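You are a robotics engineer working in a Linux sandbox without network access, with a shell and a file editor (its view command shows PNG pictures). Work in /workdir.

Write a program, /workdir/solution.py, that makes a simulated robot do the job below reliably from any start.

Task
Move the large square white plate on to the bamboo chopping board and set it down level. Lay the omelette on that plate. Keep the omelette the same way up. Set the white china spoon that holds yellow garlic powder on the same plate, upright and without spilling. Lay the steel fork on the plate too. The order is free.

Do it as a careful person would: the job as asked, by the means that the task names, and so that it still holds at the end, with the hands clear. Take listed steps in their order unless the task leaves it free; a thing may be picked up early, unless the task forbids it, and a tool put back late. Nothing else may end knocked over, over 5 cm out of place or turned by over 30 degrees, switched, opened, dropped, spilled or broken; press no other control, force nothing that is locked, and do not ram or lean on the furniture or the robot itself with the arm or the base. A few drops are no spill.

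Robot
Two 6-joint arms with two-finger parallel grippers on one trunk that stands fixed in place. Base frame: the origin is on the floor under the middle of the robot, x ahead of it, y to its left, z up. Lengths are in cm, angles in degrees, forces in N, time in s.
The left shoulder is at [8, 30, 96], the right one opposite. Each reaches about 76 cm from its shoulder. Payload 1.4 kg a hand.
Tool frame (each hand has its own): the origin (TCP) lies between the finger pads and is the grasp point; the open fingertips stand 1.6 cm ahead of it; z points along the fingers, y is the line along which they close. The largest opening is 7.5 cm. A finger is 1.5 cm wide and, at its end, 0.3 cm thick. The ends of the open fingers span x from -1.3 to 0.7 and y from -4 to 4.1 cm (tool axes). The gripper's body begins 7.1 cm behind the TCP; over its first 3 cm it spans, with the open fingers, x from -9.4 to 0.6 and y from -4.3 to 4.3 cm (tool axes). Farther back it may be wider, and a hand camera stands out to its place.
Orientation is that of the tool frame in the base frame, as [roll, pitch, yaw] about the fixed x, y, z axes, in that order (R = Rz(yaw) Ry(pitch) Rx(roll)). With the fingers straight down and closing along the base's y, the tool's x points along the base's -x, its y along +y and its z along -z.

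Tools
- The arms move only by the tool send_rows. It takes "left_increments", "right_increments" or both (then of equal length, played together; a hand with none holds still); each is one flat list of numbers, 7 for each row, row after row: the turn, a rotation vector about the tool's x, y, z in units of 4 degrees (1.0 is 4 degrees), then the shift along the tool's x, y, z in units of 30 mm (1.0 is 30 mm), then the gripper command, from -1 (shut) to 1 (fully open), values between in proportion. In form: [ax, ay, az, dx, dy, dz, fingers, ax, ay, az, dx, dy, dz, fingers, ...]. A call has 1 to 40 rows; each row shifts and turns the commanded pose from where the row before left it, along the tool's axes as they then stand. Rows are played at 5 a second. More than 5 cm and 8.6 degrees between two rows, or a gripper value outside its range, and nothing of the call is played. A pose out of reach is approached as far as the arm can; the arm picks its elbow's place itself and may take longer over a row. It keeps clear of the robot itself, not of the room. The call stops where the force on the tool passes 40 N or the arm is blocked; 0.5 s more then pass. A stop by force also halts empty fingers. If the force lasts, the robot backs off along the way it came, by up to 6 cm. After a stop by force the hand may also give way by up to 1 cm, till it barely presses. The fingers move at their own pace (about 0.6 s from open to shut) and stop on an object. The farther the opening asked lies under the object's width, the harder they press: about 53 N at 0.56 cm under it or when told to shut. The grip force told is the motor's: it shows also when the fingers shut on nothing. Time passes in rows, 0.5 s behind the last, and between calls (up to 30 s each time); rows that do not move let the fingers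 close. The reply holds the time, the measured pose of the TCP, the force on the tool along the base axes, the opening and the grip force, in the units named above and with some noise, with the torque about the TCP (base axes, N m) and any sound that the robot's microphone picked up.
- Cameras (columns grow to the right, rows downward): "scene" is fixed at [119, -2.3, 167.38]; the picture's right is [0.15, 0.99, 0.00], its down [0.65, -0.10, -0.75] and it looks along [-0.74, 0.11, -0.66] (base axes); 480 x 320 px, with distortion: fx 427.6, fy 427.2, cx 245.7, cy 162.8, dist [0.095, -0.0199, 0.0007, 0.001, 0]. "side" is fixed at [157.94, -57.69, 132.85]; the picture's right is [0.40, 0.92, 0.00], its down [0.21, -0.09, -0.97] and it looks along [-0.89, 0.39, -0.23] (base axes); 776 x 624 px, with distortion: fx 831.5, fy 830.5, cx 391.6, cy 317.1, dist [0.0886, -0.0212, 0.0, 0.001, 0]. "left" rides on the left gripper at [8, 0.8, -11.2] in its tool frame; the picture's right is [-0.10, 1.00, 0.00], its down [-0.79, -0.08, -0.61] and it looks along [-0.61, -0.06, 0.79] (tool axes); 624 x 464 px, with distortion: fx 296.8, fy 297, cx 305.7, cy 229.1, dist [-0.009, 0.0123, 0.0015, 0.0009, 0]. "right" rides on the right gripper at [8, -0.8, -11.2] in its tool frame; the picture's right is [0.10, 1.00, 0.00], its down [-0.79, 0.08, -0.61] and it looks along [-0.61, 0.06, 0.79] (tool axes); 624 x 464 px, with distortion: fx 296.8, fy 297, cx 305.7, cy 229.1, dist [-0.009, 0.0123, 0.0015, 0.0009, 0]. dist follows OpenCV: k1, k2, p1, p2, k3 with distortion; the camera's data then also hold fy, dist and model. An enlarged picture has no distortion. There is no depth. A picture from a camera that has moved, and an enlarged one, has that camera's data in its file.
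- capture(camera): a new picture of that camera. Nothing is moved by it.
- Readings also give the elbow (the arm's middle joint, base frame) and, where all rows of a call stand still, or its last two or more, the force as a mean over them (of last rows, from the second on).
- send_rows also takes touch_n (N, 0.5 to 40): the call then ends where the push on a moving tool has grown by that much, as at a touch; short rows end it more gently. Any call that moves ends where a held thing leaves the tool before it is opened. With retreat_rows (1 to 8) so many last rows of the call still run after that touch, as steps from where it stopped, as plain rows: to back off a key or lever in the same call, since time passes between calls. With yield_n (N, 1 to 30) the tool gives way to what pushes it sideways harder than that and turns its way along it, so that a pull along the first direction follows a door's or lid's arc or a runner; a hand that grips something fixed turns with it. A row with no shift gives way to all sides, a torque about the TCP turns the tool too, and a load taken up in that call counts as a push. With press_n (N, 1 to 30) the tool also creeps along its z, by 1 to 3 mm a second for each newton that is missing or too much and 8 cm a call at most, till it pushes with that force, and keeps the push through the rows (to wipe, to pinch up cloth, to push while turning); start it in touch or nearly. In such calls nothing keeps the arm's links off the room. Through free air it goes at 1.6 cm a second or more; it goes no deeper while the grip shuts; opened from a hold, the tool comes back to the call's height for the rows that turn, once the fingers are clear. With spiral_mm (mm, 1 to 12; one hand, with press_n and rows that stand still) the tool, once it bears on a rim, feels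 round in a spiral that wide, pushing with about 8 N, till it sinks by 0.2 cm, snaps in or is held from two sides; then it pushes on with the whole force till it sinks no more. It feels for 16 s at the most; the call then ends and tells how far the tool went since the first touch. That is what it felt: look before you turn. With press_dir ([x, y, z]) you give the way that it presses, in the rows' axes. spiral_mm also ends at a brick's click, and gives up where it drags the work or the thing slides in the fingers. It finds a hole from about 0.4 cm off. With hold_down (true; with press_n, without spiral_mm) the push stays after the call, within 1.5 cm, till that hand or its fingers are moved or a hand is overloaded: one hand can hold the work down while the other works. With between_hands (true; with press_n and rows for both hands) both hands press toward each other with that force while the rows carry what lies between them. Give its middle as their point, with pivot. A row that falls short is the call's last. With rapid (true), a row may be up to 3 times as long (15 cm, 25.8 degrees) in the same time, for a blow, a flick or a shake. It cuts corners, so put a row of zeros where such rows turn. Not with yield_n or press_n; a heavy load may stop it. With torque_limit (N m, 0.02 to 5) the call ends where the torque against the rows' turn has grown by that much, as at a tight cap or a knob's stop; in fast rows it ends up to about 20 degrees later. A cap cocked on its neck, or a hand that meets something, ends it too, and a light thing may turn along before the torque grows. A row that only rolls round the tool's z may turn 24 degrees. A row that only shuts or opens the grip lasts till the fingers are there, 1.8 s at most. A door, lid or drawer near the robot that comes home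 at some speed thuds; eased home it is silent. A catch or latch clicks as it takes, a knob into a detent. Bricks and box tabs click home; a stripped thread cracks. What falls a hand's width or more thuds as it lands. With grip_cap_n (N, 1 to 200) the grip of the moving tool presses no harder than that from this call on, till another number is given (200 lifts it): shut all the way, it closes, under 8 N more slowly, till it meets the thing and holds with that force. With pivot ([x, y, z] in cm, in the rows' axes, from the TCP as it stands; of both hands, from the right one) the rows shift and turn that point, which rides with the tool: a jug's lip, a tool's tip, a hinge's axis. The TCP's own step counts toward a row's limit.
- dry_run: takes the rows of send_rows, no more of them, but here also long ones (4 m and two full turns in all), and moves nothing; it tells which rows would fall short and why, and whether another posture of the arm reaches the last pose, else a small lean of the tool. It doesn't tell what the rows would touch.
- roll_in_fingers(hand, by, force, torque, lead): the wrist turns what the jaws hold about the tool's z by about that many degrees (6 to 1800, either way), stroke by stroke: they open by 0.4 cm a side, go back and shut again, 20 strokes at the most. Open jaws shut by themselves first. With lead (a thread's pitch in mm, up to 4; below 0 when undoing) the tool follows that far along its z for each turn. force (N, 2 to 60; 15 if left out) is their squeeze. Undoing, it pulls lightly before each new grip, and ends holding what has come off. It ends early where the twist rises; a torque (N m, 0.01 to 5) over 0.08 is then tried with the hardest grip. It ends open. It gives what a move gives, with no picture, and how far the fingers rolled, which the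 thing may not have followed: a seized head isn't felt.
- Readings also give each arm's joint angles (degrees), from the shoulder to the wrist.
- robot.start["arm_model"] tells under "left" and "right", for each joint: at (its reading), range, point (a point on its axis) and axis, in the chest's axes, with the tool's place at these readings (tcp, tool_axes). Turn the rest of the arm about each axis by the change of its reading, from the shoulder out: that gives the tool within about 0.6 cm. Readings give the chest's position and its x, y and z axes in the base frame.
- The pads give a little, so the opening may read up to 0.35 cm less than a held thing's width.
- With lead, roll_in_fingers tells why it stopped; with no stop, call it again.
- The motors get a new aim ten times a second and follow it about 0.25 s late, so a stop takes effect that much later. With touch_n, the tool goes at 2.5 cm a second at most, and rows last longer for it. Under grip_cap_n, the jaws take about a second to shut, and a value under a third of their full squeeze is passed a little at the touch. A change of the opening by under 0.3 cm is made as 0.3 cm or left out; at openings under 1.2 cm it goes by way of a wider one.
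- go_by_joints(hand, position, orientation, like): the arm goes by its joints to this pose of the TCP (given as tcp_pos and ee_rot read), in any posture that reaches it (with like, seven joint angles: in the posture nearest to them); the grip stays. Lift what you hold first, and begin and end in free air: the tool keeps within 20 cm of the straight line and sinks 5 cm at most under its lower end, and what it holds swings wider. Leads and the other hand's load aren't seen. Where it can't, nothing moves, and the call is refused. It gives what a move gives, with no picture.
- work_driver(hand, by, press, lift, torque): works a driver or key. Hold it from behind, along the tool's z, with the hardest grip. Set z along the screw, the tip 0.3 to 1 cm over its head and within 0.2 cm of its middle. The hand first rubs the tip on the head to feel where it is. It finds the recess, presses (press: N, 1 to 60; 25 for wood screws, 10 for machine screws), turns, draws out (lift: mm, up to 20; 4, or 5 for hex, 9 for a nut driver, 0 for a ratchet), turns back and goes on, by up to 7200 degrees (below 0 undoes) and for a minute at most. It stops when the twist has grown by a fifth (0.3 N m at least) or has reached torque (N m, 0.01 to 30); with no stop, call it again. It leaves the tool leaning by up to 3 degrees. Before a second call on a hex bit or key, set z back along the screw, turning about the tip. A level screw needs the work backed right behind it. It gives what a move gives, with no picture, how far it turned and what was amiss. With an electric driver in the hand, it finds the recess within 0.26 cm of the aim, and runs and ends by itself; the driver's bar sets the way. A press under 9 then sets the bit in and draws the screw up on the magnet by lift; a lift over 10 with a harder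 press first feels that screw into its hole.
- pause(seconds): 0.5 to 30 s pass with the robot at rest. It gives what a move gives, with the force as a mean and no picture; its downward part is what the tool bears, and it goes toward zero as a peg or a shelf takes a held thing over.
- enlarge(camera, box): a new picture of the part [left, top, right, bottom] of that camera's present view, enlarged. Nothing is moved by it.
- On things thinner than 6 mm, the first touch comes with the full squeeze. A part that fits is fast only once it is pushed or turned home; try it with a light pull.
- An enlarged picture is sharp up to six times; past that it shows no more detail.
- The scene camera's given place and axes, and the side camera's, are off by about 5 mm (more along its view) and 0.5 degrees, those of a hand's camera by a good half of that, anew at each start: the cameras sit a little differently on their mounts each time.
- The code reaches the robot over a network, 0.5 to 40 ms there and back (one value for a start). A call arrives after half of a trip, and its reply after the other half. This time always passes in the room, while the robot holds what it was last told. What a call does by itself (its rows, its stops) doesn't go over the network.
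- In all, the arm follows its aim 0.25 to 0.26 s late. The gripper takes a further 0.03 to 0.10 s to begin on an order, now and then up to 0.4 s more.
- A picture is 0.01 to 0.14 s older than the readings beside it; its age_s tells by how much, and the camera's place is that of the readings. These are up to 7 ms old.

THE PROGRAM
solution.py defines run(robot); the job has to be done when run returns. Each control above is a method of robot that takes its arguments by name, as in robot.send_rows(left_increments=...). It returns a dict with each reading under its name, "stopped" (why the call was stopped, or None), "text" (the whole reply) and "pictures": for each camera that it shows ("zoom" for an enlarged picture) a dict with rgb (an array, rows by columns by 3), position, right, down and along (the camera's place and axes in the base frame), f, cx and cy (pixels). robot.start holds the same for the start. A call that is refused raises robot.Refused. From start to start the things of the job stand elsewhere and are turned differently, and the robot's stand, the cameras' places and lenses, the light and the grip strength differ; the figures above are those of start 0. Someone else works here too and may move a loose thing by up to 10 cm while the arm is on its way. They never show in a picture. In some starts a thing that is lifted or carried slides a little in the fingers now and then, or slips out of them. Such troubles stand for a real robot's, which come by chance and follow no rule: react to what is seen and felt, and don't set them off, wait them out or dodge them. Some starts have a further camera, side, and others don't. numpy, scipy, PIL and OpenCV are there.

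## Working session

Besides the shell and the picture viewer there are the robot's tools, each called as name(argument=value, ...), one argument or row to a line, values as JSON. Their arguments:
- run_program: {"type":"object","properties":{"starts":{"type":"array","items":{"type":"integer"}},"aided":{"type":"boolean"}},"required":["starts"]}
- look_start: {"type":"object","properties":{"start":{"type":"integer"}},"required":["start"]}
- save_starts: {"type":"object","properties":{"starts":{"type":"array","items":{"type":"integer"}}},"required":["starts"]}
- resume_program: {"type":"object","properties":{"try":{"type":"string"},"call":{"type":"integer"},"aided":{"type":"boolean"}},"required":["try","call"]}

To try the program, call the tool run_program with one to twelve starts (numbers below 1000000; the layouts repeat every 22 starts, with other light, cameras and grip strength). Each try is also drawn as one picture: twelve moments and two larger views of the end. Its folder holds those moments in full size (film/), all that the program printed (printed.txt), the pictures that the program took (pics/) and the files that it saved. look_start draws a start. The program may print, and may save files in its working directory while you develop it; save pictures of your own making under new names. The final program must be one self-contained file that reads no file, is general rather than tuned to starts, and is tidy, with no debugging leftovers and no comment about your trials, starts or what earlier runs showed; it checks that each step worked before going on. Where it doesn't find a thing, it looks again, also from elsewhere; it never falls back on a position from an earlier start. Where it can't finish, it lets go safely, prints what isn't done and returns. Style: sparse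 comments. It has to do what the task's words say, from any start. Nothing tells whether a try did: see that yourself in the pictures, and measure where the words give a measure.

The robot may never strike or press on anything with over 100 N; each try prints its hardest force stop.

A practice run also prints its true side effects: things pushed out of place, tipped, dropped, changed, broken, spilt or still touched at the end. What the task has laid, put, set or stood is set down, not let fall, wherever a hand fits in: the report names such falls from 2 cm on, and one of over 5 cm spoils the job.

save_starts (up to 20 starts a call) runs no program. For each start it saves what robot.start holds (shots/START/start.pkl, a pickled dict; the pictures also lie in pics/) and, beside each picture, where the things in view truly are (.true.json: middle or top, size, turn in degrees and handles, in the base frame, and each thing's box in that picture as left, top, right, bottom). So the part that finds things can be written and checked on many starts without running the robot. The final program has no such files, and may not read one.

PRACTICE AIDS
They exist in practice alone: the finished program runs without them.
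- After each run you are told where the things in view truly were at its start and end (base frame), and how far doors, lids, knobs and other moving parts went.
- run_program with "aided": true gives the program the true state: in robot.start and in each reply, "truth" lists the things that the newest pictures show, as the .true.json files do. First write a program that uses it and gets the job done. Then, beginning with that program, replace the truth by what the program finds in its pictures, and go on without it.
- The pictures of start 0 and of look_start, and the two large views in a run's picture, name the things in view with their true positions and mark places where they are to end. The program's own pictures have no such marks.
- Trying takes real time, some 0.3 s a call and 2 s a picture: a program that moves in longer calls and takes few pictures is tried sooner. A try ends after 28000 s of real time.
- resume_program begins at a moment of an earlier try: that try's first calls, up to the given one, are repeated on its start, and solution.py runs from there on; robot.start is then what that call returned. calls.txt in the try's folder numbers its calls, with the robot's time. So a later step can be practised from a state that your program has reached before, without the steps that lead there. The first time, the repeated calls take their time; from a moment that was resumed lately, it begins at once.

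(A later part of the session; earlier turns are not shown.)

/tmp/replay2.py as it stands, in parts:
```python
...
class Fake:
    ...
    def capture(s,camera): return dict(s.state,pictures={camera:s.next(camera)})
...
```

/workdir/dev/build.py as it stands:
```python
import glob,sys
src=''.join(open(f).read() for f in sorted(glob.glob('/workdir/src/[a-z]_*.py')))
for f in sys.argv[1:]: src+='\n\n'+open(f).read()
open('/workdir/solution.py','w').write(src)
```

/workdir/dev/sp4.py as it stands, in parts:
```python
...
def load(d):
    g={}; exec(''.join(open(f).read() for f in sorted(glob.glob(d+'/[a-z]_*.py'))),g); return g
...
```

View /tmp/seq.png

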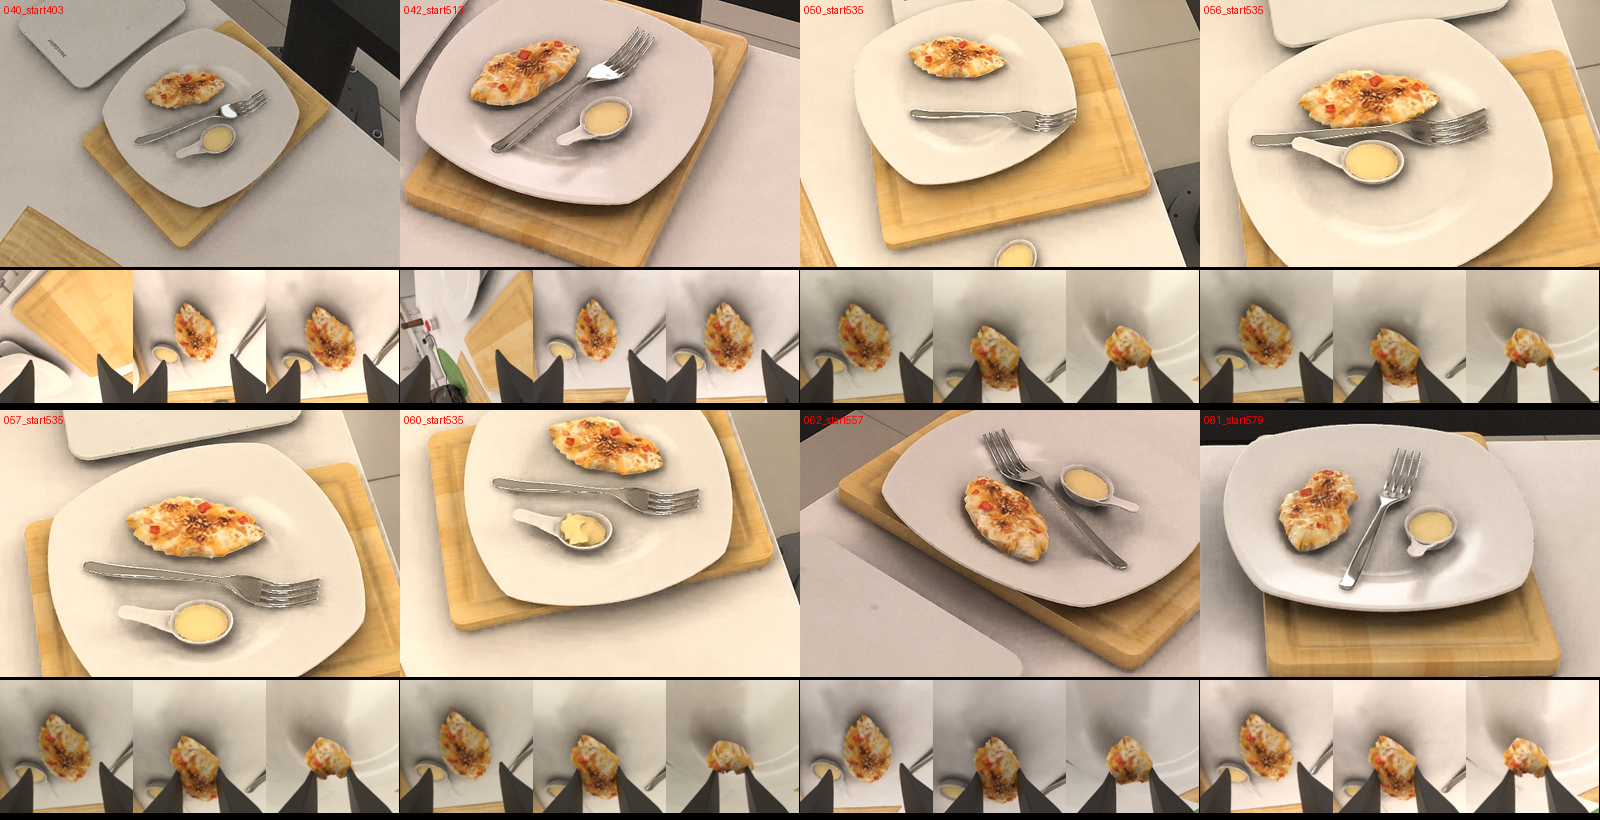

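```bash
cd /workdir && tail -1 runs/081_start579/calls.txt && cat > solution.py <<'E'
def run(robot):
    r=robot.capture(camera='scene')
    for t in r.get('truth') or []:
        if t['name'] in ('omelette','square dinner plate','china garlic spoon'): print({k:v for k,v in t.items() if k not in ('box','handles')})
E
python3 - <<'E'
import json
d=json.load(open('/workdir/shots/569/pics/000_scene.true.json'))
d=d if isinstance(d,list) else d.get('things',d)
for t in d:
    if t['name']=='omelette': print(t)
E
cat src/a_geom.py src/b_shapes.py src/c_vision.py
```

```text
161 287.3 s enlarge
{'name': 'omelette', 'centre': [46.5, 33.0, 91.0], 'corners': [[51.4, 35.0, 91.4], [46.5, 36.1, 90.9], [41.6, 30.9, 90.4], [46.7, 29.9, 91.0]], 'top_z': 92.3, 'box': [321, 212, 344, 243]}
"""Moves the plate on to the chopping board and lays omelette, garlic spoon and fork on it.

Lengths are in cm and angles in degrees. The board is the measure of everything: the scene
camera finds it, and each arm is calibrated on it with its own camera.
"""
import contextlib
import itertools
from collections import Counter, namedtuple

import cv2
import numpy as np
from scipy import ndimage
from scipy.optimize import least_squares
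from scipy.spatial.transform import Rotation


class Trouble(Exception):
    """A step did not work."""


# ---------------------------------------------------------------- geometry

UP = np.array([0.0, 0.0, 1.0])


class Pose(namedtuple("Pose", "p R")):
    """A place and its axes, or a stack of them."""

    def carry(self, points):
        return points @ np.swapaxes(self.R, -1, -2) + (self.p if self.p.ndim == 1 else self.p[:, None])

    def local(self, points):
        return (points - self.p) @ self.R

    def __matmul__(self, other):
        return Pose(self.p + (self.R @ other.p[..., None])[..., 0], self.R @ other.R)

    def inverse(self):
        back = np.swapaxes(self.R, -1, -2)
        return Pose(-(back @ self.p[..., None])[..., 0], back)

    def shifted(self, by):
        return Pose(self.p + by, self.R)

    def pick(self, index):
        return Pose(self.p[index], self.R[index])

    @property
    def yaw(self):
        return np.degrees(np.arctan2(self.R[..., 1, 0], self.R[..., 0, 0]))

    def turned_like(self, other, period):
        """The same, for a thing that looks alike every period degrees."""
        return Pose(self.p, self.R @ rot("z", period * round((other.yaw - self.yaw) / period)))


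def rot(axis, degrees):
    a = np.radians(np.asarray(degrees, float))
    i = "xyz".index(axis)
    j, k = (i + 1) % 3, (i + 2) % 3
    m = np.zeros(a.shape + (3, 3))
    m[..., i, i] = 1
    m[..., j, j] = m[..., k, k] = np.cos(a)
    m[..., k, j], m[..., j, k] = np.sin(a), -np.sin(a)
    return m


def turn(vector):
    return Rotation.from_rotvec(vector, degrees=True).as_matrix()


def turn_of(matrix):
    return Rotation.from_matrix(matrix).as_rotvec(degrees=True)


def flat_pose(x, y, z, yaw):
    return Pose(np.stack(np.broadcast_arrays(x, y, z), -1).astype(float), rot("z", yaw))


def wrap(angle, period=360):
    return (angle + period / 2) % period - period / 2


def combinations(*values):
    return np.array(list(itertools.product(*values)), float).T


def tool_axes(heading, lean, bank=0.0):
    """Fingers down, leant towards the heading, and banked about it."""
    return rot("z", heading) @ rot("x", bank) @ rot("y", 180 - np.asarray(lean, float))


# ---------------------------------------------------------------- the arms' build

MOUNT = {"left": np.array([6.0, 30.0, 96.0]), "right": np.array([6.0, -30.0, 96.0])}
LINKS = np.array([26.4, 25.22, 7.4])
SHOULDER, ELBOW_SET = 2.0, 13.76
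WRIST_TO_TCP = np.array([4.4, 0.0, 16.62])
JOINT_RANGE = np.array([[-140, 140], [-88, 118], [20, 175], [-88, 88], [-88, 88], [-118, 118]])
FULL_OPENING = 7.5


def skeleton(hand, q):
    """Shoulder, elbow and the two wrist joints."""
    a = np.radians(np.cumsum([q[1], q[2] - ELBOW_SET, q[3] + ELBOW_SET]))
    steps = np.vstack([[SHOULDER, 0, 0], LINKS[:, None] * np.c_[np.sin(a), 0 * a, np.cos(a)]])
    return MOUNT[hand] + np.cumsum(steps, 0) @ rot("z", q[0]).T


def forward(hand, q):
    R = rot("z", q[0]) @ rot("y", q[1] + q[2] + q[3]) @ rot("x", q[4]) @ rot("z", q[5])
    return Pose(skeleton(hand, q)[-1] + R @ WRIST_TO_TCP, R)


def joints(hand, pose):
    w = pose.p - pose.R @ WRIST_TO_TCP - MOUNT[hand]
    swing = np.degrees(np.arctan2(w[..., 1], w[..., 0]))
    m = rot("z", -swing) @ pose.R
    pitch = np.arctan2(m[..., 0, 2], m[..., 2, 2]) % (2 * np.pi)
    upper, fore, wrist = LINKS
    r = np.hypot(w[..., 0], w[..., 1]) - SHOULDER - wrist * np.sin(pitch)
    z = w[..., 2] - wrist * np.cos(pitch)
    bend = np.arccos(np.clip((r * r + z * z - upper ** 2 - fore ** 2) / (2 * upper * fore), -1, 1))
    shoulder = np.degrees(np.arctan2(r, z) - np.arctan2(fore * np.sin(bend), upper + fore * np.cos(bend)))
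    elbow = np.degrees(bend) + ELBOW_SET
    side = -np.degrees(np.arcsin(np.clip(m[..., 1, 2], -1, 1)))
    roll = np.degrees(np.arctan2(m[..., 1, 0], m[..., 1, 1]))
    return np.stack([swing, shoulder, elbow, np.degrees(pitch) - shoulder - elbow, side, roll], -1)


def slack(q):
    return np.minimum(q - JOINT_RANGE[:, 0], JOINT_RANGE[:, 1] - q).min(-1)


def finger_points(opening):
    """Points on the two fingers, in the tool frame."""
    sections = [(1.6, -0.6, 0.28), (0.8, -1.3, 0.4), (0, -2.0, 0.52), (-0.8, -2.7, 0.65), (-1.6, -3.4, 0.8),
                (-3, -4.7, 1.35), (-4.5, -6.2, 2.0), (-6, -9.4, 2.5), (-7.5, -9.4, 2.5)]
    one = np.array([(x, opening / 2 + y, z) for z, back, thick in sections
                    for x in np.linspace(back, 0.65, 4) for y in (0, thick)])
    return [one, one * [1, -1, 1]]


def box_points(x, y, z):
    return combinations(x, y, z).T


PALM = box_points(np.linspace(-9.4, 0.6, 5), np.linspace(-4.3, 4.3, 5), (-7.1, -10.1))
MOTOR = box_points((-7.3, -4.4, -1.5), (-2.9, 0, 2.9), (-10, -15, -20))
CAMERA = box_points((-1.3, 1.3), (-2, 0, 2), (-1.3, 1.3)) @ rot("y", 37.6) + [8.7, 0, -12.2]


def hand_parts(opening):
    return finger_points(opening) + [PALM, MOTOR, CAMERA]


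# ---------------------------------------------------------------- the things' shapes
# Each has its origin on what it stands on, and x along its length.

COUNTER = 90.0
BOARD_HALF, BOARD_CORNER, BOARD_HEIGHT, BOARD_BEVEL = np.array([14.9, 10.6]), 1.3, 1.75, 0.25
SCALE_REACH, SCALE_HEIGHT = 13.5, 1.8
PLATE_HALF, PLATE_CORNER, PLATE_HEIGHT, PLATE_FOOT = 12.35, 9.8, 2.6, 7.2
FORK_X = [-9.75, -9.0, -7.5, 0.0, 1.6, 2.8, 4.2, 5.6, 6.5, 8.0, 9.75]
FORK_Z = [0.3, 0.15, 0.2, 0.95, 1.1, 0.95, 0.4, 0.1, 0.25, 0.95, 2.15]
FORK_HALF = [0.45, 0.65, 0.63, 0.38, 0.35, 0.5, 1.1, 1.25, 1.25, 1.15, 1.0]
SPOON_BOWL, SPOON_POWDER = np.array([2.65, 2.05]), np.array([2.15, 1.62])
HANDLE_X = [-6.3, -5.9, -4.3, -3.2, -2.3]
HANDLE_Z = [2.85, 2.65, 2.15, 1.7, 1.4]
HANDLE_HALF = [0.3, 0.65, 0.65, 0.8, 1.1]
OMELETTE_HALF = np.array([5.8, 2.9])


def board_distance(x, y):
    d = np.stack([np.abs(x), np.abs(y)], -1) - BOARD_HALF + BOARD_CORNER
    return np.linalg.norm(np.maximum(d, 0), axis=-1) + np.minimum(d.max(-1), 0) - BOARD_CORNER


def plate_distance(x, y):
    bulge = PLATE_HALF - PLATE_CORNER
    radius = (PLATE_CORNER ** 2 + bulge ** 2) / (2 * bulge)
    far, near = np.maximum(np.abs(x), np.abs(y)), np.minimum(np.abs(x), np.abs(y))
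    return np.hypot(far + radius - PLATE_HALF, near) - radius


def plate_profile(radii, heights, edge):
    """Round as far as the last radius, and from there straight to the edge."""
    def height(x, y):
        rim = np.maximum(np.hypot(x, y) - radii[-1], 0)
        share = rim / (rim + np.maximum(-plate_distance(x, y), 1e-6))
        return np.interp(np.hypot(x, y), radii, heights) + (edge - heights[-1]) * share

    return height


plate_top = plate_profile([6.4, 8.4], [1.0, 1.75], PLATE_HEIGHT)
plate_bottom = plate_profile([PLATE_FOOT, 7.4, 8.7], [0, 0.7, 1.42], 2.25)


def scale_distance(x, y):
    return np.maximum(np.abs(x), np.abs(y)) - SCALE_REACH


def oval_distance(x, y, half):
    k = np.hypot(x / half[0], y / half[1]) + 1e-6
    return (k - 1) * k / (np.hypot(x / half[0] ** 2, y / half[1] ** 2) + 1e-6 / half[1])


def strip_distance(x, y, stations, half):
    return np.maximum(np.abs(y) - np.interp(x, stations, half), np.maximum(stations[0] - x, x - stations[-1]))


def omelette_distance(x, y):
    a, b = OMELETTE_HALF
    radius = (a * a + b * b) / (2 * b)
    return (np.hypot(x, np.abs(y) + radius - b) - radius + oval_distance(x, y, OMELETTE_HALF)) / 2


def spoon_distance(x, y):
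    return np.minimum(oval_distance(x, y, SPOON_BOWL), strip_distance(x, y, HANDLE_X, HANDLE_HALF))


def fork_distance(x, y):
    return strip_distance(x, y, FORK_X, FORK_HALF)


def outline(distance, step):
    """Evenly spaced points round a shape, anticlockwise, and their outward normals."""
    axis = np.arange(-16, 16, 0.05)
    inside = (distance(*np.meshgrid(axis, axis)) < 0).astype(np.uint8)
    line = axis[cv2.findContours(inside, cv2.RETR_EXTERNAL, cv2.CHAIN_APPROX_NONE)[0][0][::-1, 0]]
    way = np.r_[0, np.cumsum(np.linalg.norm(np.diff(line, axis=0), axis=1))]
    points = line[np.searchsorted(way, np.arange(0, way[-1], step))]
    normals = np.stack([distance(*(points + d).T) - distance(*(points - d).T) for d in np.eye(2) * 0.05], 1)
    normals /= np.linalg.norm(normals, axis=1, keepdims=True)
    return points - normals * distance(*points.T)[:, None], normals


def patch(distance, height, feature, weight, low, high, step, along=np.isfinite):
    """Marks where the distance from the shape lies between low and high."""
    axis = np.arange(-round(18 / step), round(18 / step) + 1) * step
    x, y = combinations(axis, axis)
    keep = (distance(x, y) > low) & (distance(x, y) < high) & along(x)
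    return [(a, b, float(height(a, b)), feature, weight / keep.sum()) for a, b in zip(x[keep], y[keep])]


def contour(distance, height, weight, step, along=np.isfinite):
    """Marks along the outline; their feature is the direction across the edge."""
    marks = [(x, y, float(height(x, y)), np.degrees(np.arctan2(n[1], n[0])))
             for (x, y), n in zip(*outline(distance, step)) if along(x)]
    return [mark + (weight / len(marks),) for mark in marks]


def underside(distance, bottom, step):
    axis = np.arange(-round(18 / step), round(18 / step) + 1) * step
    x, y = combinations(axis, axis)
    x, y = np.vstack([outline(distance, step)[0], np.c_[x, y][distance(x, y) < 0]]).T
    return np.c_[x, y, bottom(x, y)]


def level(z):
    return lambda x, y: np.full(np.shape(x), z)


def spoon_top(x, y):
    return np.interp(x, HANDLE_X, HANDLE_Z)


def spoon_bottom(x, y):
    return np.clip(1.1 + 1.2 * oval_distance(x, y, SPOON_BOWL), 0, spoon_top(x, y) - 0.4)


def fork_top(x, y):
    return np.interp(x, FORK_X, FORK_Z)


def powder_distance(x, y):
    return oval_distance(x, y, SPOON_POWDER)


# A mark is (x, y, z, what is to be seen there, weight); the weights' sizes add up to one.
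# Vetoes are marks that can only speak against it; plain is the evidence that needs no second look.
Shape = namedtuple("Shape", "name distance top feet marks period step stride size sure contrast plain vetoes",
                   defaults=[None] * 6 + [0.05, 0.11, []])

SCALE = Shape("scale", scale_distance, level(SCALE_HEIGHT), underside(scale_distance, level(0.0), 6))
BOARD = Shape("board", board_distance, level(BOARD_HEIGHT), underside(board_distance, level(0.0), 6),
              patch(board_distance, level(1.0), "yellow", 0.15, -20, -3, 3.0)
              + patch(board_distance, level(1.0), "yellow", 0.35, -1.7, 0, 1.5)
              + patch(board_distance, level(1.0), "yellow", -0.5, 0.5, 2.2, 1.5),
              period=180, step=0.6, stride=3, size=18.3, sure=0.65)
PLATE = Shape("plate", plate_distance, plate_top, underside(plate_distance, plate_bottom, 2.3),
              contour(plate_distance, level(PLATE_HEIGHT - 0.15), 1.0, 0.6),
              period=90, step=0.25, stride=3, size=13.9, sure=0.4, plain=0.25)
EMPTY_PLATE = PLATE._replace(vetoes=patch(plate_distance, level(1.5), "coloured", -2.0, -20, -1.2, 2.0))
OMELETTE = Shape("omelette", omelette_distance, level(2.3),
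                 underside(omelette_distance, lambda x, y: np.maximum(0.6 + 0.6 * omelette_distance(x, y), 0), 1.0),
                 patch(omelette_distance, level(1.2), "yellow", 0.35, -1.0, 0, 0.5)
                 + patch(omelette_distance, level(1.2), "toasted", 0.3, -9, -0.7, 0.8)
                 + patch(omelette_distance, level(1.2), "yellow", -0.35, 0.1, 1.1, 0.5),
                 period=180, step=0.3, stride=4, size=5.8, sure=0.4)
SPOON = Shape("spoon", spoon_distance, spoon_top, underside(spoon_distance, spoon_bottom, 0.8),
              patch(powder_distance, level(1.1), "yellow", 0.25, -9, 0, 0.4)
              + patch(powder_distance, level(1.1), "toasted", -0.1, -9, -0.5, 0.6)
              + patch(powder_distance, level(1.1), "yellow", -0.25, 0.1, 0.7, 0.4)
              + contour(spoon_distance, spoon_top, 0.15, 0.4, lambda x: x > -2.3)
              + contour(spoon_distance, spoon_top, 0.25, 0.3, lambda x: x <= -2.3),
              period=360, step=0.2, stride=4, size=6.4, sure=0.5)
FORK = Shape("fork", fork_distance, fork_top, underside(fork_distance, lambda x, y: fork_top(x, y) - 0.13, 0.8),
             patch(fork_distance, fork_top, "glinting", 0.15, -9, 0, 0.45, lambda x: x < 6)
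             + patch(fork_distance, fork_top, "glinting", 0.18, -9, 0, 0.45, lambda x: x > 6)
             + patch(fork_distance, fork_top, "glinting", -0.07, 0.45, 1.1, 0.6, lambda x: x < 0)
             + patch(fork_distance, fork_top, "glinting", -0.12, 0.4, 1.6, 0.6, lambda x: abs(x) > 10)
             + contour(fork_distance, fork_top, 0.32, 0.5, lambda x: abs(x) < 9.2)
             + contour(fork_distance, fork_top, 0.16, 0.15, lambda x: x < -9.2),
             period=360, step=0.2, stride=2, size=9.8, sure=0.42, contrast=0.2)
SHAPES = {shape.name: shape for shape in (SCALE, BOARD, PLATE, OMELETTE, SPOON, FORK)}
BOARD_OUTLINE = outline(board_distance, 0.6)


# ---------------------------------------------------------------- seeing

DOUBT, GLARE = 0.07, 246


def yellowness(rgb):
    warm = np.minimum(rgb[..., 0], rgb[..., 1])
    return (warm - rgb[..., 2]) / (warm + rgb[..., 2] + 20)


def sample(image, pixels):
    pixels = np.clip(pixels, -9, 9999).astype(np.float32)
    return cv2.remap(image, pixels, None, cv2.INTER_LINEAR, borderMode=cv2.BORDER_REPLICATE)


def clear_of_plate(plate, points, eye, margin):
    if plate is None:
        return True
    points, eye = plate.local(points), plate.local(eye)
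    x, y, z = np.moveaxis(points, -1, 0)
    share = (PLATE_HEIGHT - z) / (eye[..., 2] - z)
    covered = plate_distance(x + share * (eye[..., 0] - x), y + share * (eye[..., 1] - y)) < margin
    return ~covered | (z >= np.interp(np.hypot(x, y), (PLATE_FOOT, 13), (0.5, PLATE_HEIGHT - 0.6)))


class View:
    """A picture without distortion, its camera's pose, and where nothing hides the counter."""

    def __init__(self, picture):
        self.f, self.centre = picture["f"], np.array([picture["cx"], picture["cy"]])
        axes = np.array([picture["right"], picture["down"], picture["along"]]).T
        self.given = self.pose = Pose(np.array(picture["position"], float), turn(turn_of(axes)))
        self.rgb = picture["rgb"].astype(np.float32)
        self.free = np.zeros(self.rgb.shape[:2], np.float32)
        self.free[2:-2, 2:-2] = 1
        if picture.get("dist") is not None:
            lens = [np.array([[self.f, 0, self.centre[0]], [0, fy, self.centre[1]], [0, 0, 1]])
                    for fy in (picture.get("fy", self.f), self.f)]
            pixels = cv2.initUndistortRectifyMap(lens[0], np.array(picture["dist"], float), None, lens[1],
                                                 self.free.shape[::-1], cv2.CV_32FC2)[0]
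            self.rgb, self.free = sample(self.rgb, pixels), sample(self.free, pixels)
            self.free[[0, -1]] = self.free[:, [0, -1]] = 0
        self.rgb = cv2.GaussianBlur(self.rgb, (0, 0), 0.6)
        self.grey = self.rgb.mean(2)
        self.yellow = yellowness(self.rgb)
        bright = self.grey >= np.median(self.grey)
        self.cast = np.percentile(self.yellow[bright], 20)
        self.plate = None

    def project(self, points, pose=None):
        seen = (pose or self.pose).local(points)
        return self.f * seen[..., :2] / np.maximum(seen[..., 2:], 0.3) + self.centre

    def shadow(self, points, margin):
        """The pixels that a convex body covers."""
        mask = np.zeros(self.free.shape, np.uint8)
        points = points[self.pose.local(points)[:, 2] > 0.5]
        if len(points) > 2:
            hull = cv2.convexHull(self.project(points).round().astype(np.int32))
            cv2.fillConvexPoly(mask, hull, 1)
            cv2.polylines(mask, [hull], True, 1, 2 * margin + 1)
        return mask > 0

    def hide(self, bodies, margin=4):
        for points in bodies:
            self.free[self.shadow(points, margin)] = 0

    def sees(self, points):
        return sample(self.free, self.project(points)) * clear_of_plate(self.plate, points, self.pose.p, 0.0)

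    def features(self, points, step, contrast):
        """What the picture shows on a grid of points (-1 to 1), how well, and its say against other pictures."""
        pixels = self.project(points)
        stretch = [np.linalg.norm(np.gradient(pixels, axis=a), axis=2) for a in (0, 1)]
        trust = self.sees(points) * np.minimum(np.sqrt(stretch[0] * stretch[1]), 2.0) ** 0.5
        rgb = cv2.GaussianBlur(sample(self.rgb, pixels), (0, 0), 0.7)
        burnt = rgb.min(2) > GLARE
        trust = cv2.erode((trust * np.where(burnt, 0.25, 1)).astype(np.float32), np.ones((3, 3)))
        say = np.where(ndimage.minimum_filter(burnt, 7), trust / 20, trust)
        yellow = np.clip((yellowness(rgb) - self.cast - 0.07) / 0.04, -1, 1)
        red = (rgb[..., 0] - rgb[..., 1]) / (rgb[..., 0] + rgb[..., 1] + 20)
        blur = lambda a, cm: cv2.GaussianBlur(a, (0, 0), cm / step)
        mottle = blur(np.abs(red - blur(red, 0.5)), 0.4)
        shade = np.log(rgb.mean(2) + 20)
        glint = blur(np.abs(shade - blur(shade, 0.25)), 0.12)
        slope_x, slope_y = np.gradient(shade, step)
        slope = slope_x + 1j * slope_y
        return {"yellow": yellow.astype(np.float32),
                "coloured": np.maximum(yellow, 0).astype(np.float32),
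                "toasted": np.clip(mottle / 0.008 - 1.5, -1, 1),
                "glinting": np.clip(glint / 0.016, 0, 2) * (yellow < 0) - 1,
                "edge": slope ** 2 / (np.abs(slope) ** 2 + contrast ** 2)}, trust, say


def photo(robot, camera, box=None):
    """A new view; from a dark camera, the brightened mean of many pictures."""
    def take():
        if box is None:
            return robot.capture(camera=camera)["pictures"][camera]
        return robot.enlarge(camera=camera, box=[int(v) for v in box])["pictures"]["zoom"]

    picture = take()
    gain = 200 / max(np.percentile(robot.start["pictures"][camera]["rgb"], 90), 2)
    if gain > 2:
        mean = np.mean([take()["rgb"] for _ in range(min(int(gain), 30))], 0)
        picture = dict(picture, rgb=gain * cv2.GaussianBlur(mean, (0, 0), min(gain / 20, 1.2)))
    return View(picture)


def search(shape, views, ground, low, high, step, yaws, count=1):
    """The poses between two corners that best explain the views, and their scores (at most 1)."""
    marks = shape.marks + shape.vetoes
    places, heights, features, weights = zip(*[(m[:2], round(m[2] / shape.step / 1.5), *m[3:]) for m in marks])
    cells = np.rint(np.array(places) @ rot("z", -yaws)[:, :2, :2] / step).astype(int)
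    pad = np.abs(cells).max((0, 1)) + int(1 / step)
    x, y = np.meshgrid(*(np.arange(a - n * step, b + (n + 0.5) * step, step) for a, b, n in zip(low, high, pad)),
                       indexing="ij")
    floor = ground(x, y)
    views = [view for view in views if view.sees(np.stack([x, y, floor + 1], -1)[::6, ::6]).any()] or views[:1]
    layers = {}
    for height in set(heights):
        z = np.mean([mark[2] for mark, k in zip(marks, heights) if k == height])
        grid = np.stack([x, y, floor + z], -1)
        seen, trusts, says = zip(*[view.features(grid, step, shape.contrast) for view in views])
        scale = np.minimum(sum(trusts) / 0.3, 1) / (sum(says) + 1e-6)
        layers[height] = {key: scale * sum(f[key] * say for f, say in zip(seen, says)) for key in seen[0]}
        edge = layers[height]["edge"]
        layers[height]["edge"] = edge.real.astype(np.float32), edge.imag.astype(np.float32)
    x, y, floor = (a[pad[0]:-pad[0], pad[1]:-pad[1]] for a in (x, y, floor))
    scores = np.zeros((len(yaws), *x.shape), np.float32)
    for yaw, score, corners in zip(yaws, scores, cells + pad):
        for (i, j), height, feature, weight in zip(corners, heights, features, weights):
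            window = slice(i, i + x.shape[0]), slice(j, j + x.shape[1])
            if isinstance(feature, str):
                cv2.scaleAdd(layers[height][feature][window], weight, score, score)
            else:
                double = np.radians(2 * (feature + yaw))
                for part, share in zip(layers[height]["edge"], (np.cos(double), np.sin(double))):
                    cv2.scaleAdd(part[window], weight * share, score, score)
    for _ in range(count):
        k, i, j = np.unravel_index(scores.argmax(), scores.shape)
        yield flat_pose(x[i, j], y[i, j], floor[i, j], yaws[k]), float(scores[k, i, j])
        alike = np.abs(wrap(yaws - yaws[k], shape.period)) < 40
        scores[alike[:, None, None] & (np.hypot(x - x[i, j], y - y[i, j]) < shape.size / 2)] = -1


def at_rest(shape, pose, ground):
    """How the shape comes to lie at that place."""
    pitch, roll = combinations(range(-24, 25, 2), range(-12, 13, 4))
    poses = Pose(np.tile(pose.p, (len(pitch), 1)), rot("z", pose.yaw) @ rot("y", pitch) @ rot("x", roll))
    sink = gaps(poses.carry(shape.feet), ground).min(1)
    best = (sink - 0.005 * np.hypot(pitch, roll)).argmax()
    return poses.pick(best).shifted(-sink[best] * UP)


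def plane(pose):
    (a, b, c), (x0, y0, z0) = pose.R[:, 2], pose.p
    return lambda x, y: z0 - (a * (x - x0) + b * (y - y0)) / c


def nearby(shape, views, ground, pose, reach, swing, fineness=1):
    """The best resting pose within that reach and swing, and its score."""
    pose, stride = at_rest(shape, pose, ground), shape.stride / fineness
    best, score = next(search(shape, views, plane(pose), pose.p[:2] - reach, pose.p[:2] + reach, shape.step / fineness,
                              pose.yaw + stride * np.arange(-int(swing / stride), int(swing / stride) + 1)))
    return Pose(best.p, pose.R @ rot("z", best.yaw - pose.yaw)), score


def refine(shape, views, ground, pose, leeway=4):
    """The best pose close by, and the evidence for it: above nought if what is in view matches."""
    pose, score = nearby(shape, views, ground, pose, leeway * shape.step, leeway * shape.stride / 2, 2.5)
    marks = pose.carry(np.array([mark[:3] for mark in shape.marks]))
    seen = np.max([view.sees(marks[None])[0] for view in views], 0)
    return pose, score - shape.sure * (seen @ np.abs([mark[4] for mark in shape.marks]))


def find(shape, views, grounds, low, high, expected=None):
    """The likeliest pose on any of the grounds, and its evidence; the expected one has the benefit of the doubt."""
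    found = []
    for ground in grounds:
        for pose, _ in search(shape, views, ground, low, high, shape.step, np.arange(0, shape.period, shape.stride), 6):
            for _ in range(2):
                if at_rest(shape, pose, ground).R[2, 2] < 0.999:
                    pose, _ = nearby(shape, views, ground, pose, 2.5, 14)
            found.append(refine(shape, views, ground, pose))
        if expected is not None:
            pose, evidence = refine(shape, views, ground, expected)
            found.append((pose, evidence + DOUBT))
        best = max(found, key=lambda match: match[1])
        if best[1] > 0.22:
            break
    return best


def gaps(points, ground):
    return points[..., 2] - ground(points[..., 0], points[..., 1])


def board_silhouette(board, eye):
    """Points on the board's outline as seen from the eye, and the outline's direction there."""
    points, normals = BOARD_OUTLINE
    eye = board.local(eye)
    facing = ((eye[:2] - points) * normals).sum(1)
    rise = eye[2] - BOARD_HEIGHT / 2
    out, up = np.stack([np.full(len(points), rise), -facing]) / np.hypot(rise, facing)
    z = np.where(facing > 0, BOARD_BEVEL, BOARD_HEIGHT - BOARD_BEVEL) + BOARD_BEVEL * up
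    return (np.c_[points - normals * BOARD_BEVEL * (1 - out[:, None]), z],
            np.c_[-normals[:, 1], normals[:, 0], 0 * z])


def jacobian(function, x, step=1e-3):
    base = function(x)
    return np.stack([(function(x + step * e) - base) / step for e in np.eye(len(x))], -1)


class Fit:
    """Parameters with a prior, fitted to the board's outline in one picture after another."""

    def __init__(self, mean, spread):
        self.mean, self.spread = np.array(mean, float), np.array(spread, float)
        self.x, self.cov, self.terms = self.mean.copy(), np.diag(self.spread ** 2), []

    def solve(self, terms, x, scale=1.0):
        def residuals(x):
            miss = np.concatenate([term(x) for term in terms])
            soft = np.sign(miss) * scale * np.sqrt(np.log1p((miss / scale) ** 2))
            return np.r_[soft / 2.5, (x - self.mean) / self.spread]

        result = least_squares(residuals, x, x_scale=self.spread, max_nfev=12, ftol=1e-4)
        return result.x, np.linalg.inv(result.jac.T @ result.jac)

    def add(self, term):
        self.terms.append(term)
        self.x, self.cov = self.solve(self.terms, self.x)

    def add_outline(self, view, poses):
        """poses(x) gives camera and board. Tells whether the outline was seen."""
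        def pixels(x, points):
            camera, board = poses(x)
            return view.project(board.carry(points), camera)

        x = self.x
        for reach in (70, 25, 10, 5, 3):
            camera, board = poses(x)
            points, along = board_silhouette(board, camera.p)
            at = pixels(x, points)
            normals = (pixels(x, points + 0.05 * along) - at) @ [[0, 1], [-1, 0]]
            normals /= np.linalg.norm(normals, axis=1, keepdims=True) + 1e-9
            offsets = np.arange(-reach - 1, reach + 1.1, 0.5)
            lines = at[:, None] + offsets[:, None] * normals[:, None]
            yellow, free = sample(view.yellow, lines), sample(view.free, lines) > 0.99
            free = free[:, :-4] & free[:, 4:]
            drop = (yellow[:, :-4] - yellow[:, 4:]) * free
            offsets = offsets[2:-2]
            if reach > 20:
                x = self.guess(x, lambda x: (pixels(x, points) * normals).sum(1), drop, offsets, reach)
                continue
            rows, peak = np.arange(len(at)), drop.argmax(1).clip(1, len(offsets) - 2)
            before, top, after = (drop[rows, peak + k] for k in (-1, 0, 1))
            found = (top > 0.035) & (top >= np.maximum(before, after)) & free.all(1)
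            if found.sum() < 40:
                return False
            shift = offsets[peak] + 0.25 * (before - after) / np.minimum(before - 2 * top + after, -1e-6)
            edge, normals, points = (at + shift[:, None] * normals)[found], normals[found], points[found]

            def term(x, edge=edge, normals=normals, points=points):
                return ((pixels(x, points) - edge) * normals).sum(1)

            x, cov = self.solve(self.terms + [term], x, reach / 3)
        if (np.abs(term(x)) < 1.5).sum() < max(40, 0.65 * free.all(1).sum()):
            return False
        self.terms.append(term)
        self.x, self.cov = x, cov
        return True

    def guess(self, x, across, drop, offsets, reach):
        """The likely parameters that put most of the outline on edges."""
        trials = np.random.default_rng(0).multivariate_normal(0 * x, self.cov, 6000) * reach / 60
        trials[0] = 0
        shifts = trials @ jacobian(across, x).T
        near = ndimage.gaussian_filter1d(np.clip(drop, 0, 0.1), reach / 6, axis=1)
        index = np.rint((shifts - offsets[0]) * 2).clip(0, len(offsets) - 1).astype(int)
        near[:, [0, -1]] = 0
        return x + trials[near[np.arange(len(near)), index].sum(1).argmax()]
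```

resume_program(
  try="081_start579",
  call=161,
  aided=true,
)

```text
start 579: the program ran to its end; ended at 287 s after 1 calls; force stops 0; side effects: none; picture: runs/082_start579/film.png
truly, at the start (base frame, cm): square dinner plate middle [50.0, -12.0, 93.1], turned -90.0 degrees; chopping board top [50.7, 10.5, 91.7], turned 0.0 degrees; omelette middle [46.5, 33.0, 91.0]; china garlic spoon middle [52.1, 29.6, 91.4], turned -136.0 degrees; fork middle [41.3, 41.4, 91.1], turned 177.0 degrees; bamboo chopping board middle [49.0, 13.0, 90.9], turned 0.0 degrees; kitchen scale tare button middle [39.4, -17.5, 91.9], slid to -0.0 (shut 0.0, open 0.2); kitchen scale middle [48.0, -12.0, 90.9], turned -90.0 degrees
truly, at the end (base frame, cm): square dinner plate middle [48.9, 11.7, 93.0], turned -90.0 degrees; chopping board top [50.7, 10.5, 91.7], turned 0.0 degrees; omelette middle [48.2, 7.2, 93.6]; china garlic spoon middle [52.3, 15.3, 93.9], turned 158.0 degrees; fork middle [49.6, 12.0, 94.1], turned 157.0 degrees; kitchen scale tare button middle [39.4, -17.5, 91.9], slid to -0.0 (shut 0.0, open 0.2); bamboo chopping board middle [49.0, 13.0, 90.9], turned 0.0 degrees
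truly, parts that move: kitchen scale tare button slides from 0 (shut) to 2 (open) mm: -0 at the start, -0 to -0 on the way, -0 at the end; top right island drawer slides from 0 (shut) to 475 (open) mm: 0 at the start, 0 to 0 on the way, 0 at the end; second right island drawer slides from 0 (shut) to 475 (open) mm: 0 at the start, 0 to 0 on the way, 0 at the end; island cupboard door turns from 0 (shut) to 108 (open) degrees: 0 at the start, 0 to 0 on the way, 0 at the end
{'name': 'square dinner plate', 'centre': [48.9, 11.7, 93.0], 'size': [24.8, 24.8, 2.6], 'yaw': -90.0, 'tilt': 0, 'foot_top_z': [91.7, 94.3]}
{'name': 'omelette', 'centre': [48.2, 7.2, 93.6], 'corners': [[53.2, 5.2, 93.3], [45.6, 10.2, 93.5], [43.3, 9.2, 92.9], [49.4, 4.0, 93.8]], 'top_z': 94.8}
{'name': 'china garlic spoon', 'centre': [52.3, 15.3, 93.9], 'size': [9.0, 4.1, 2.9], 'yaw': 158.0, 'tilt': 0, 'foot_top_z': [92.4, 95.3]}
```

```bash
cd /workdir && python3 dev/build.py && cmp solution.py /tmp/final_f.py && cmp solution.py runs/081_start572/solution.py && echo same
```

```text
same
```

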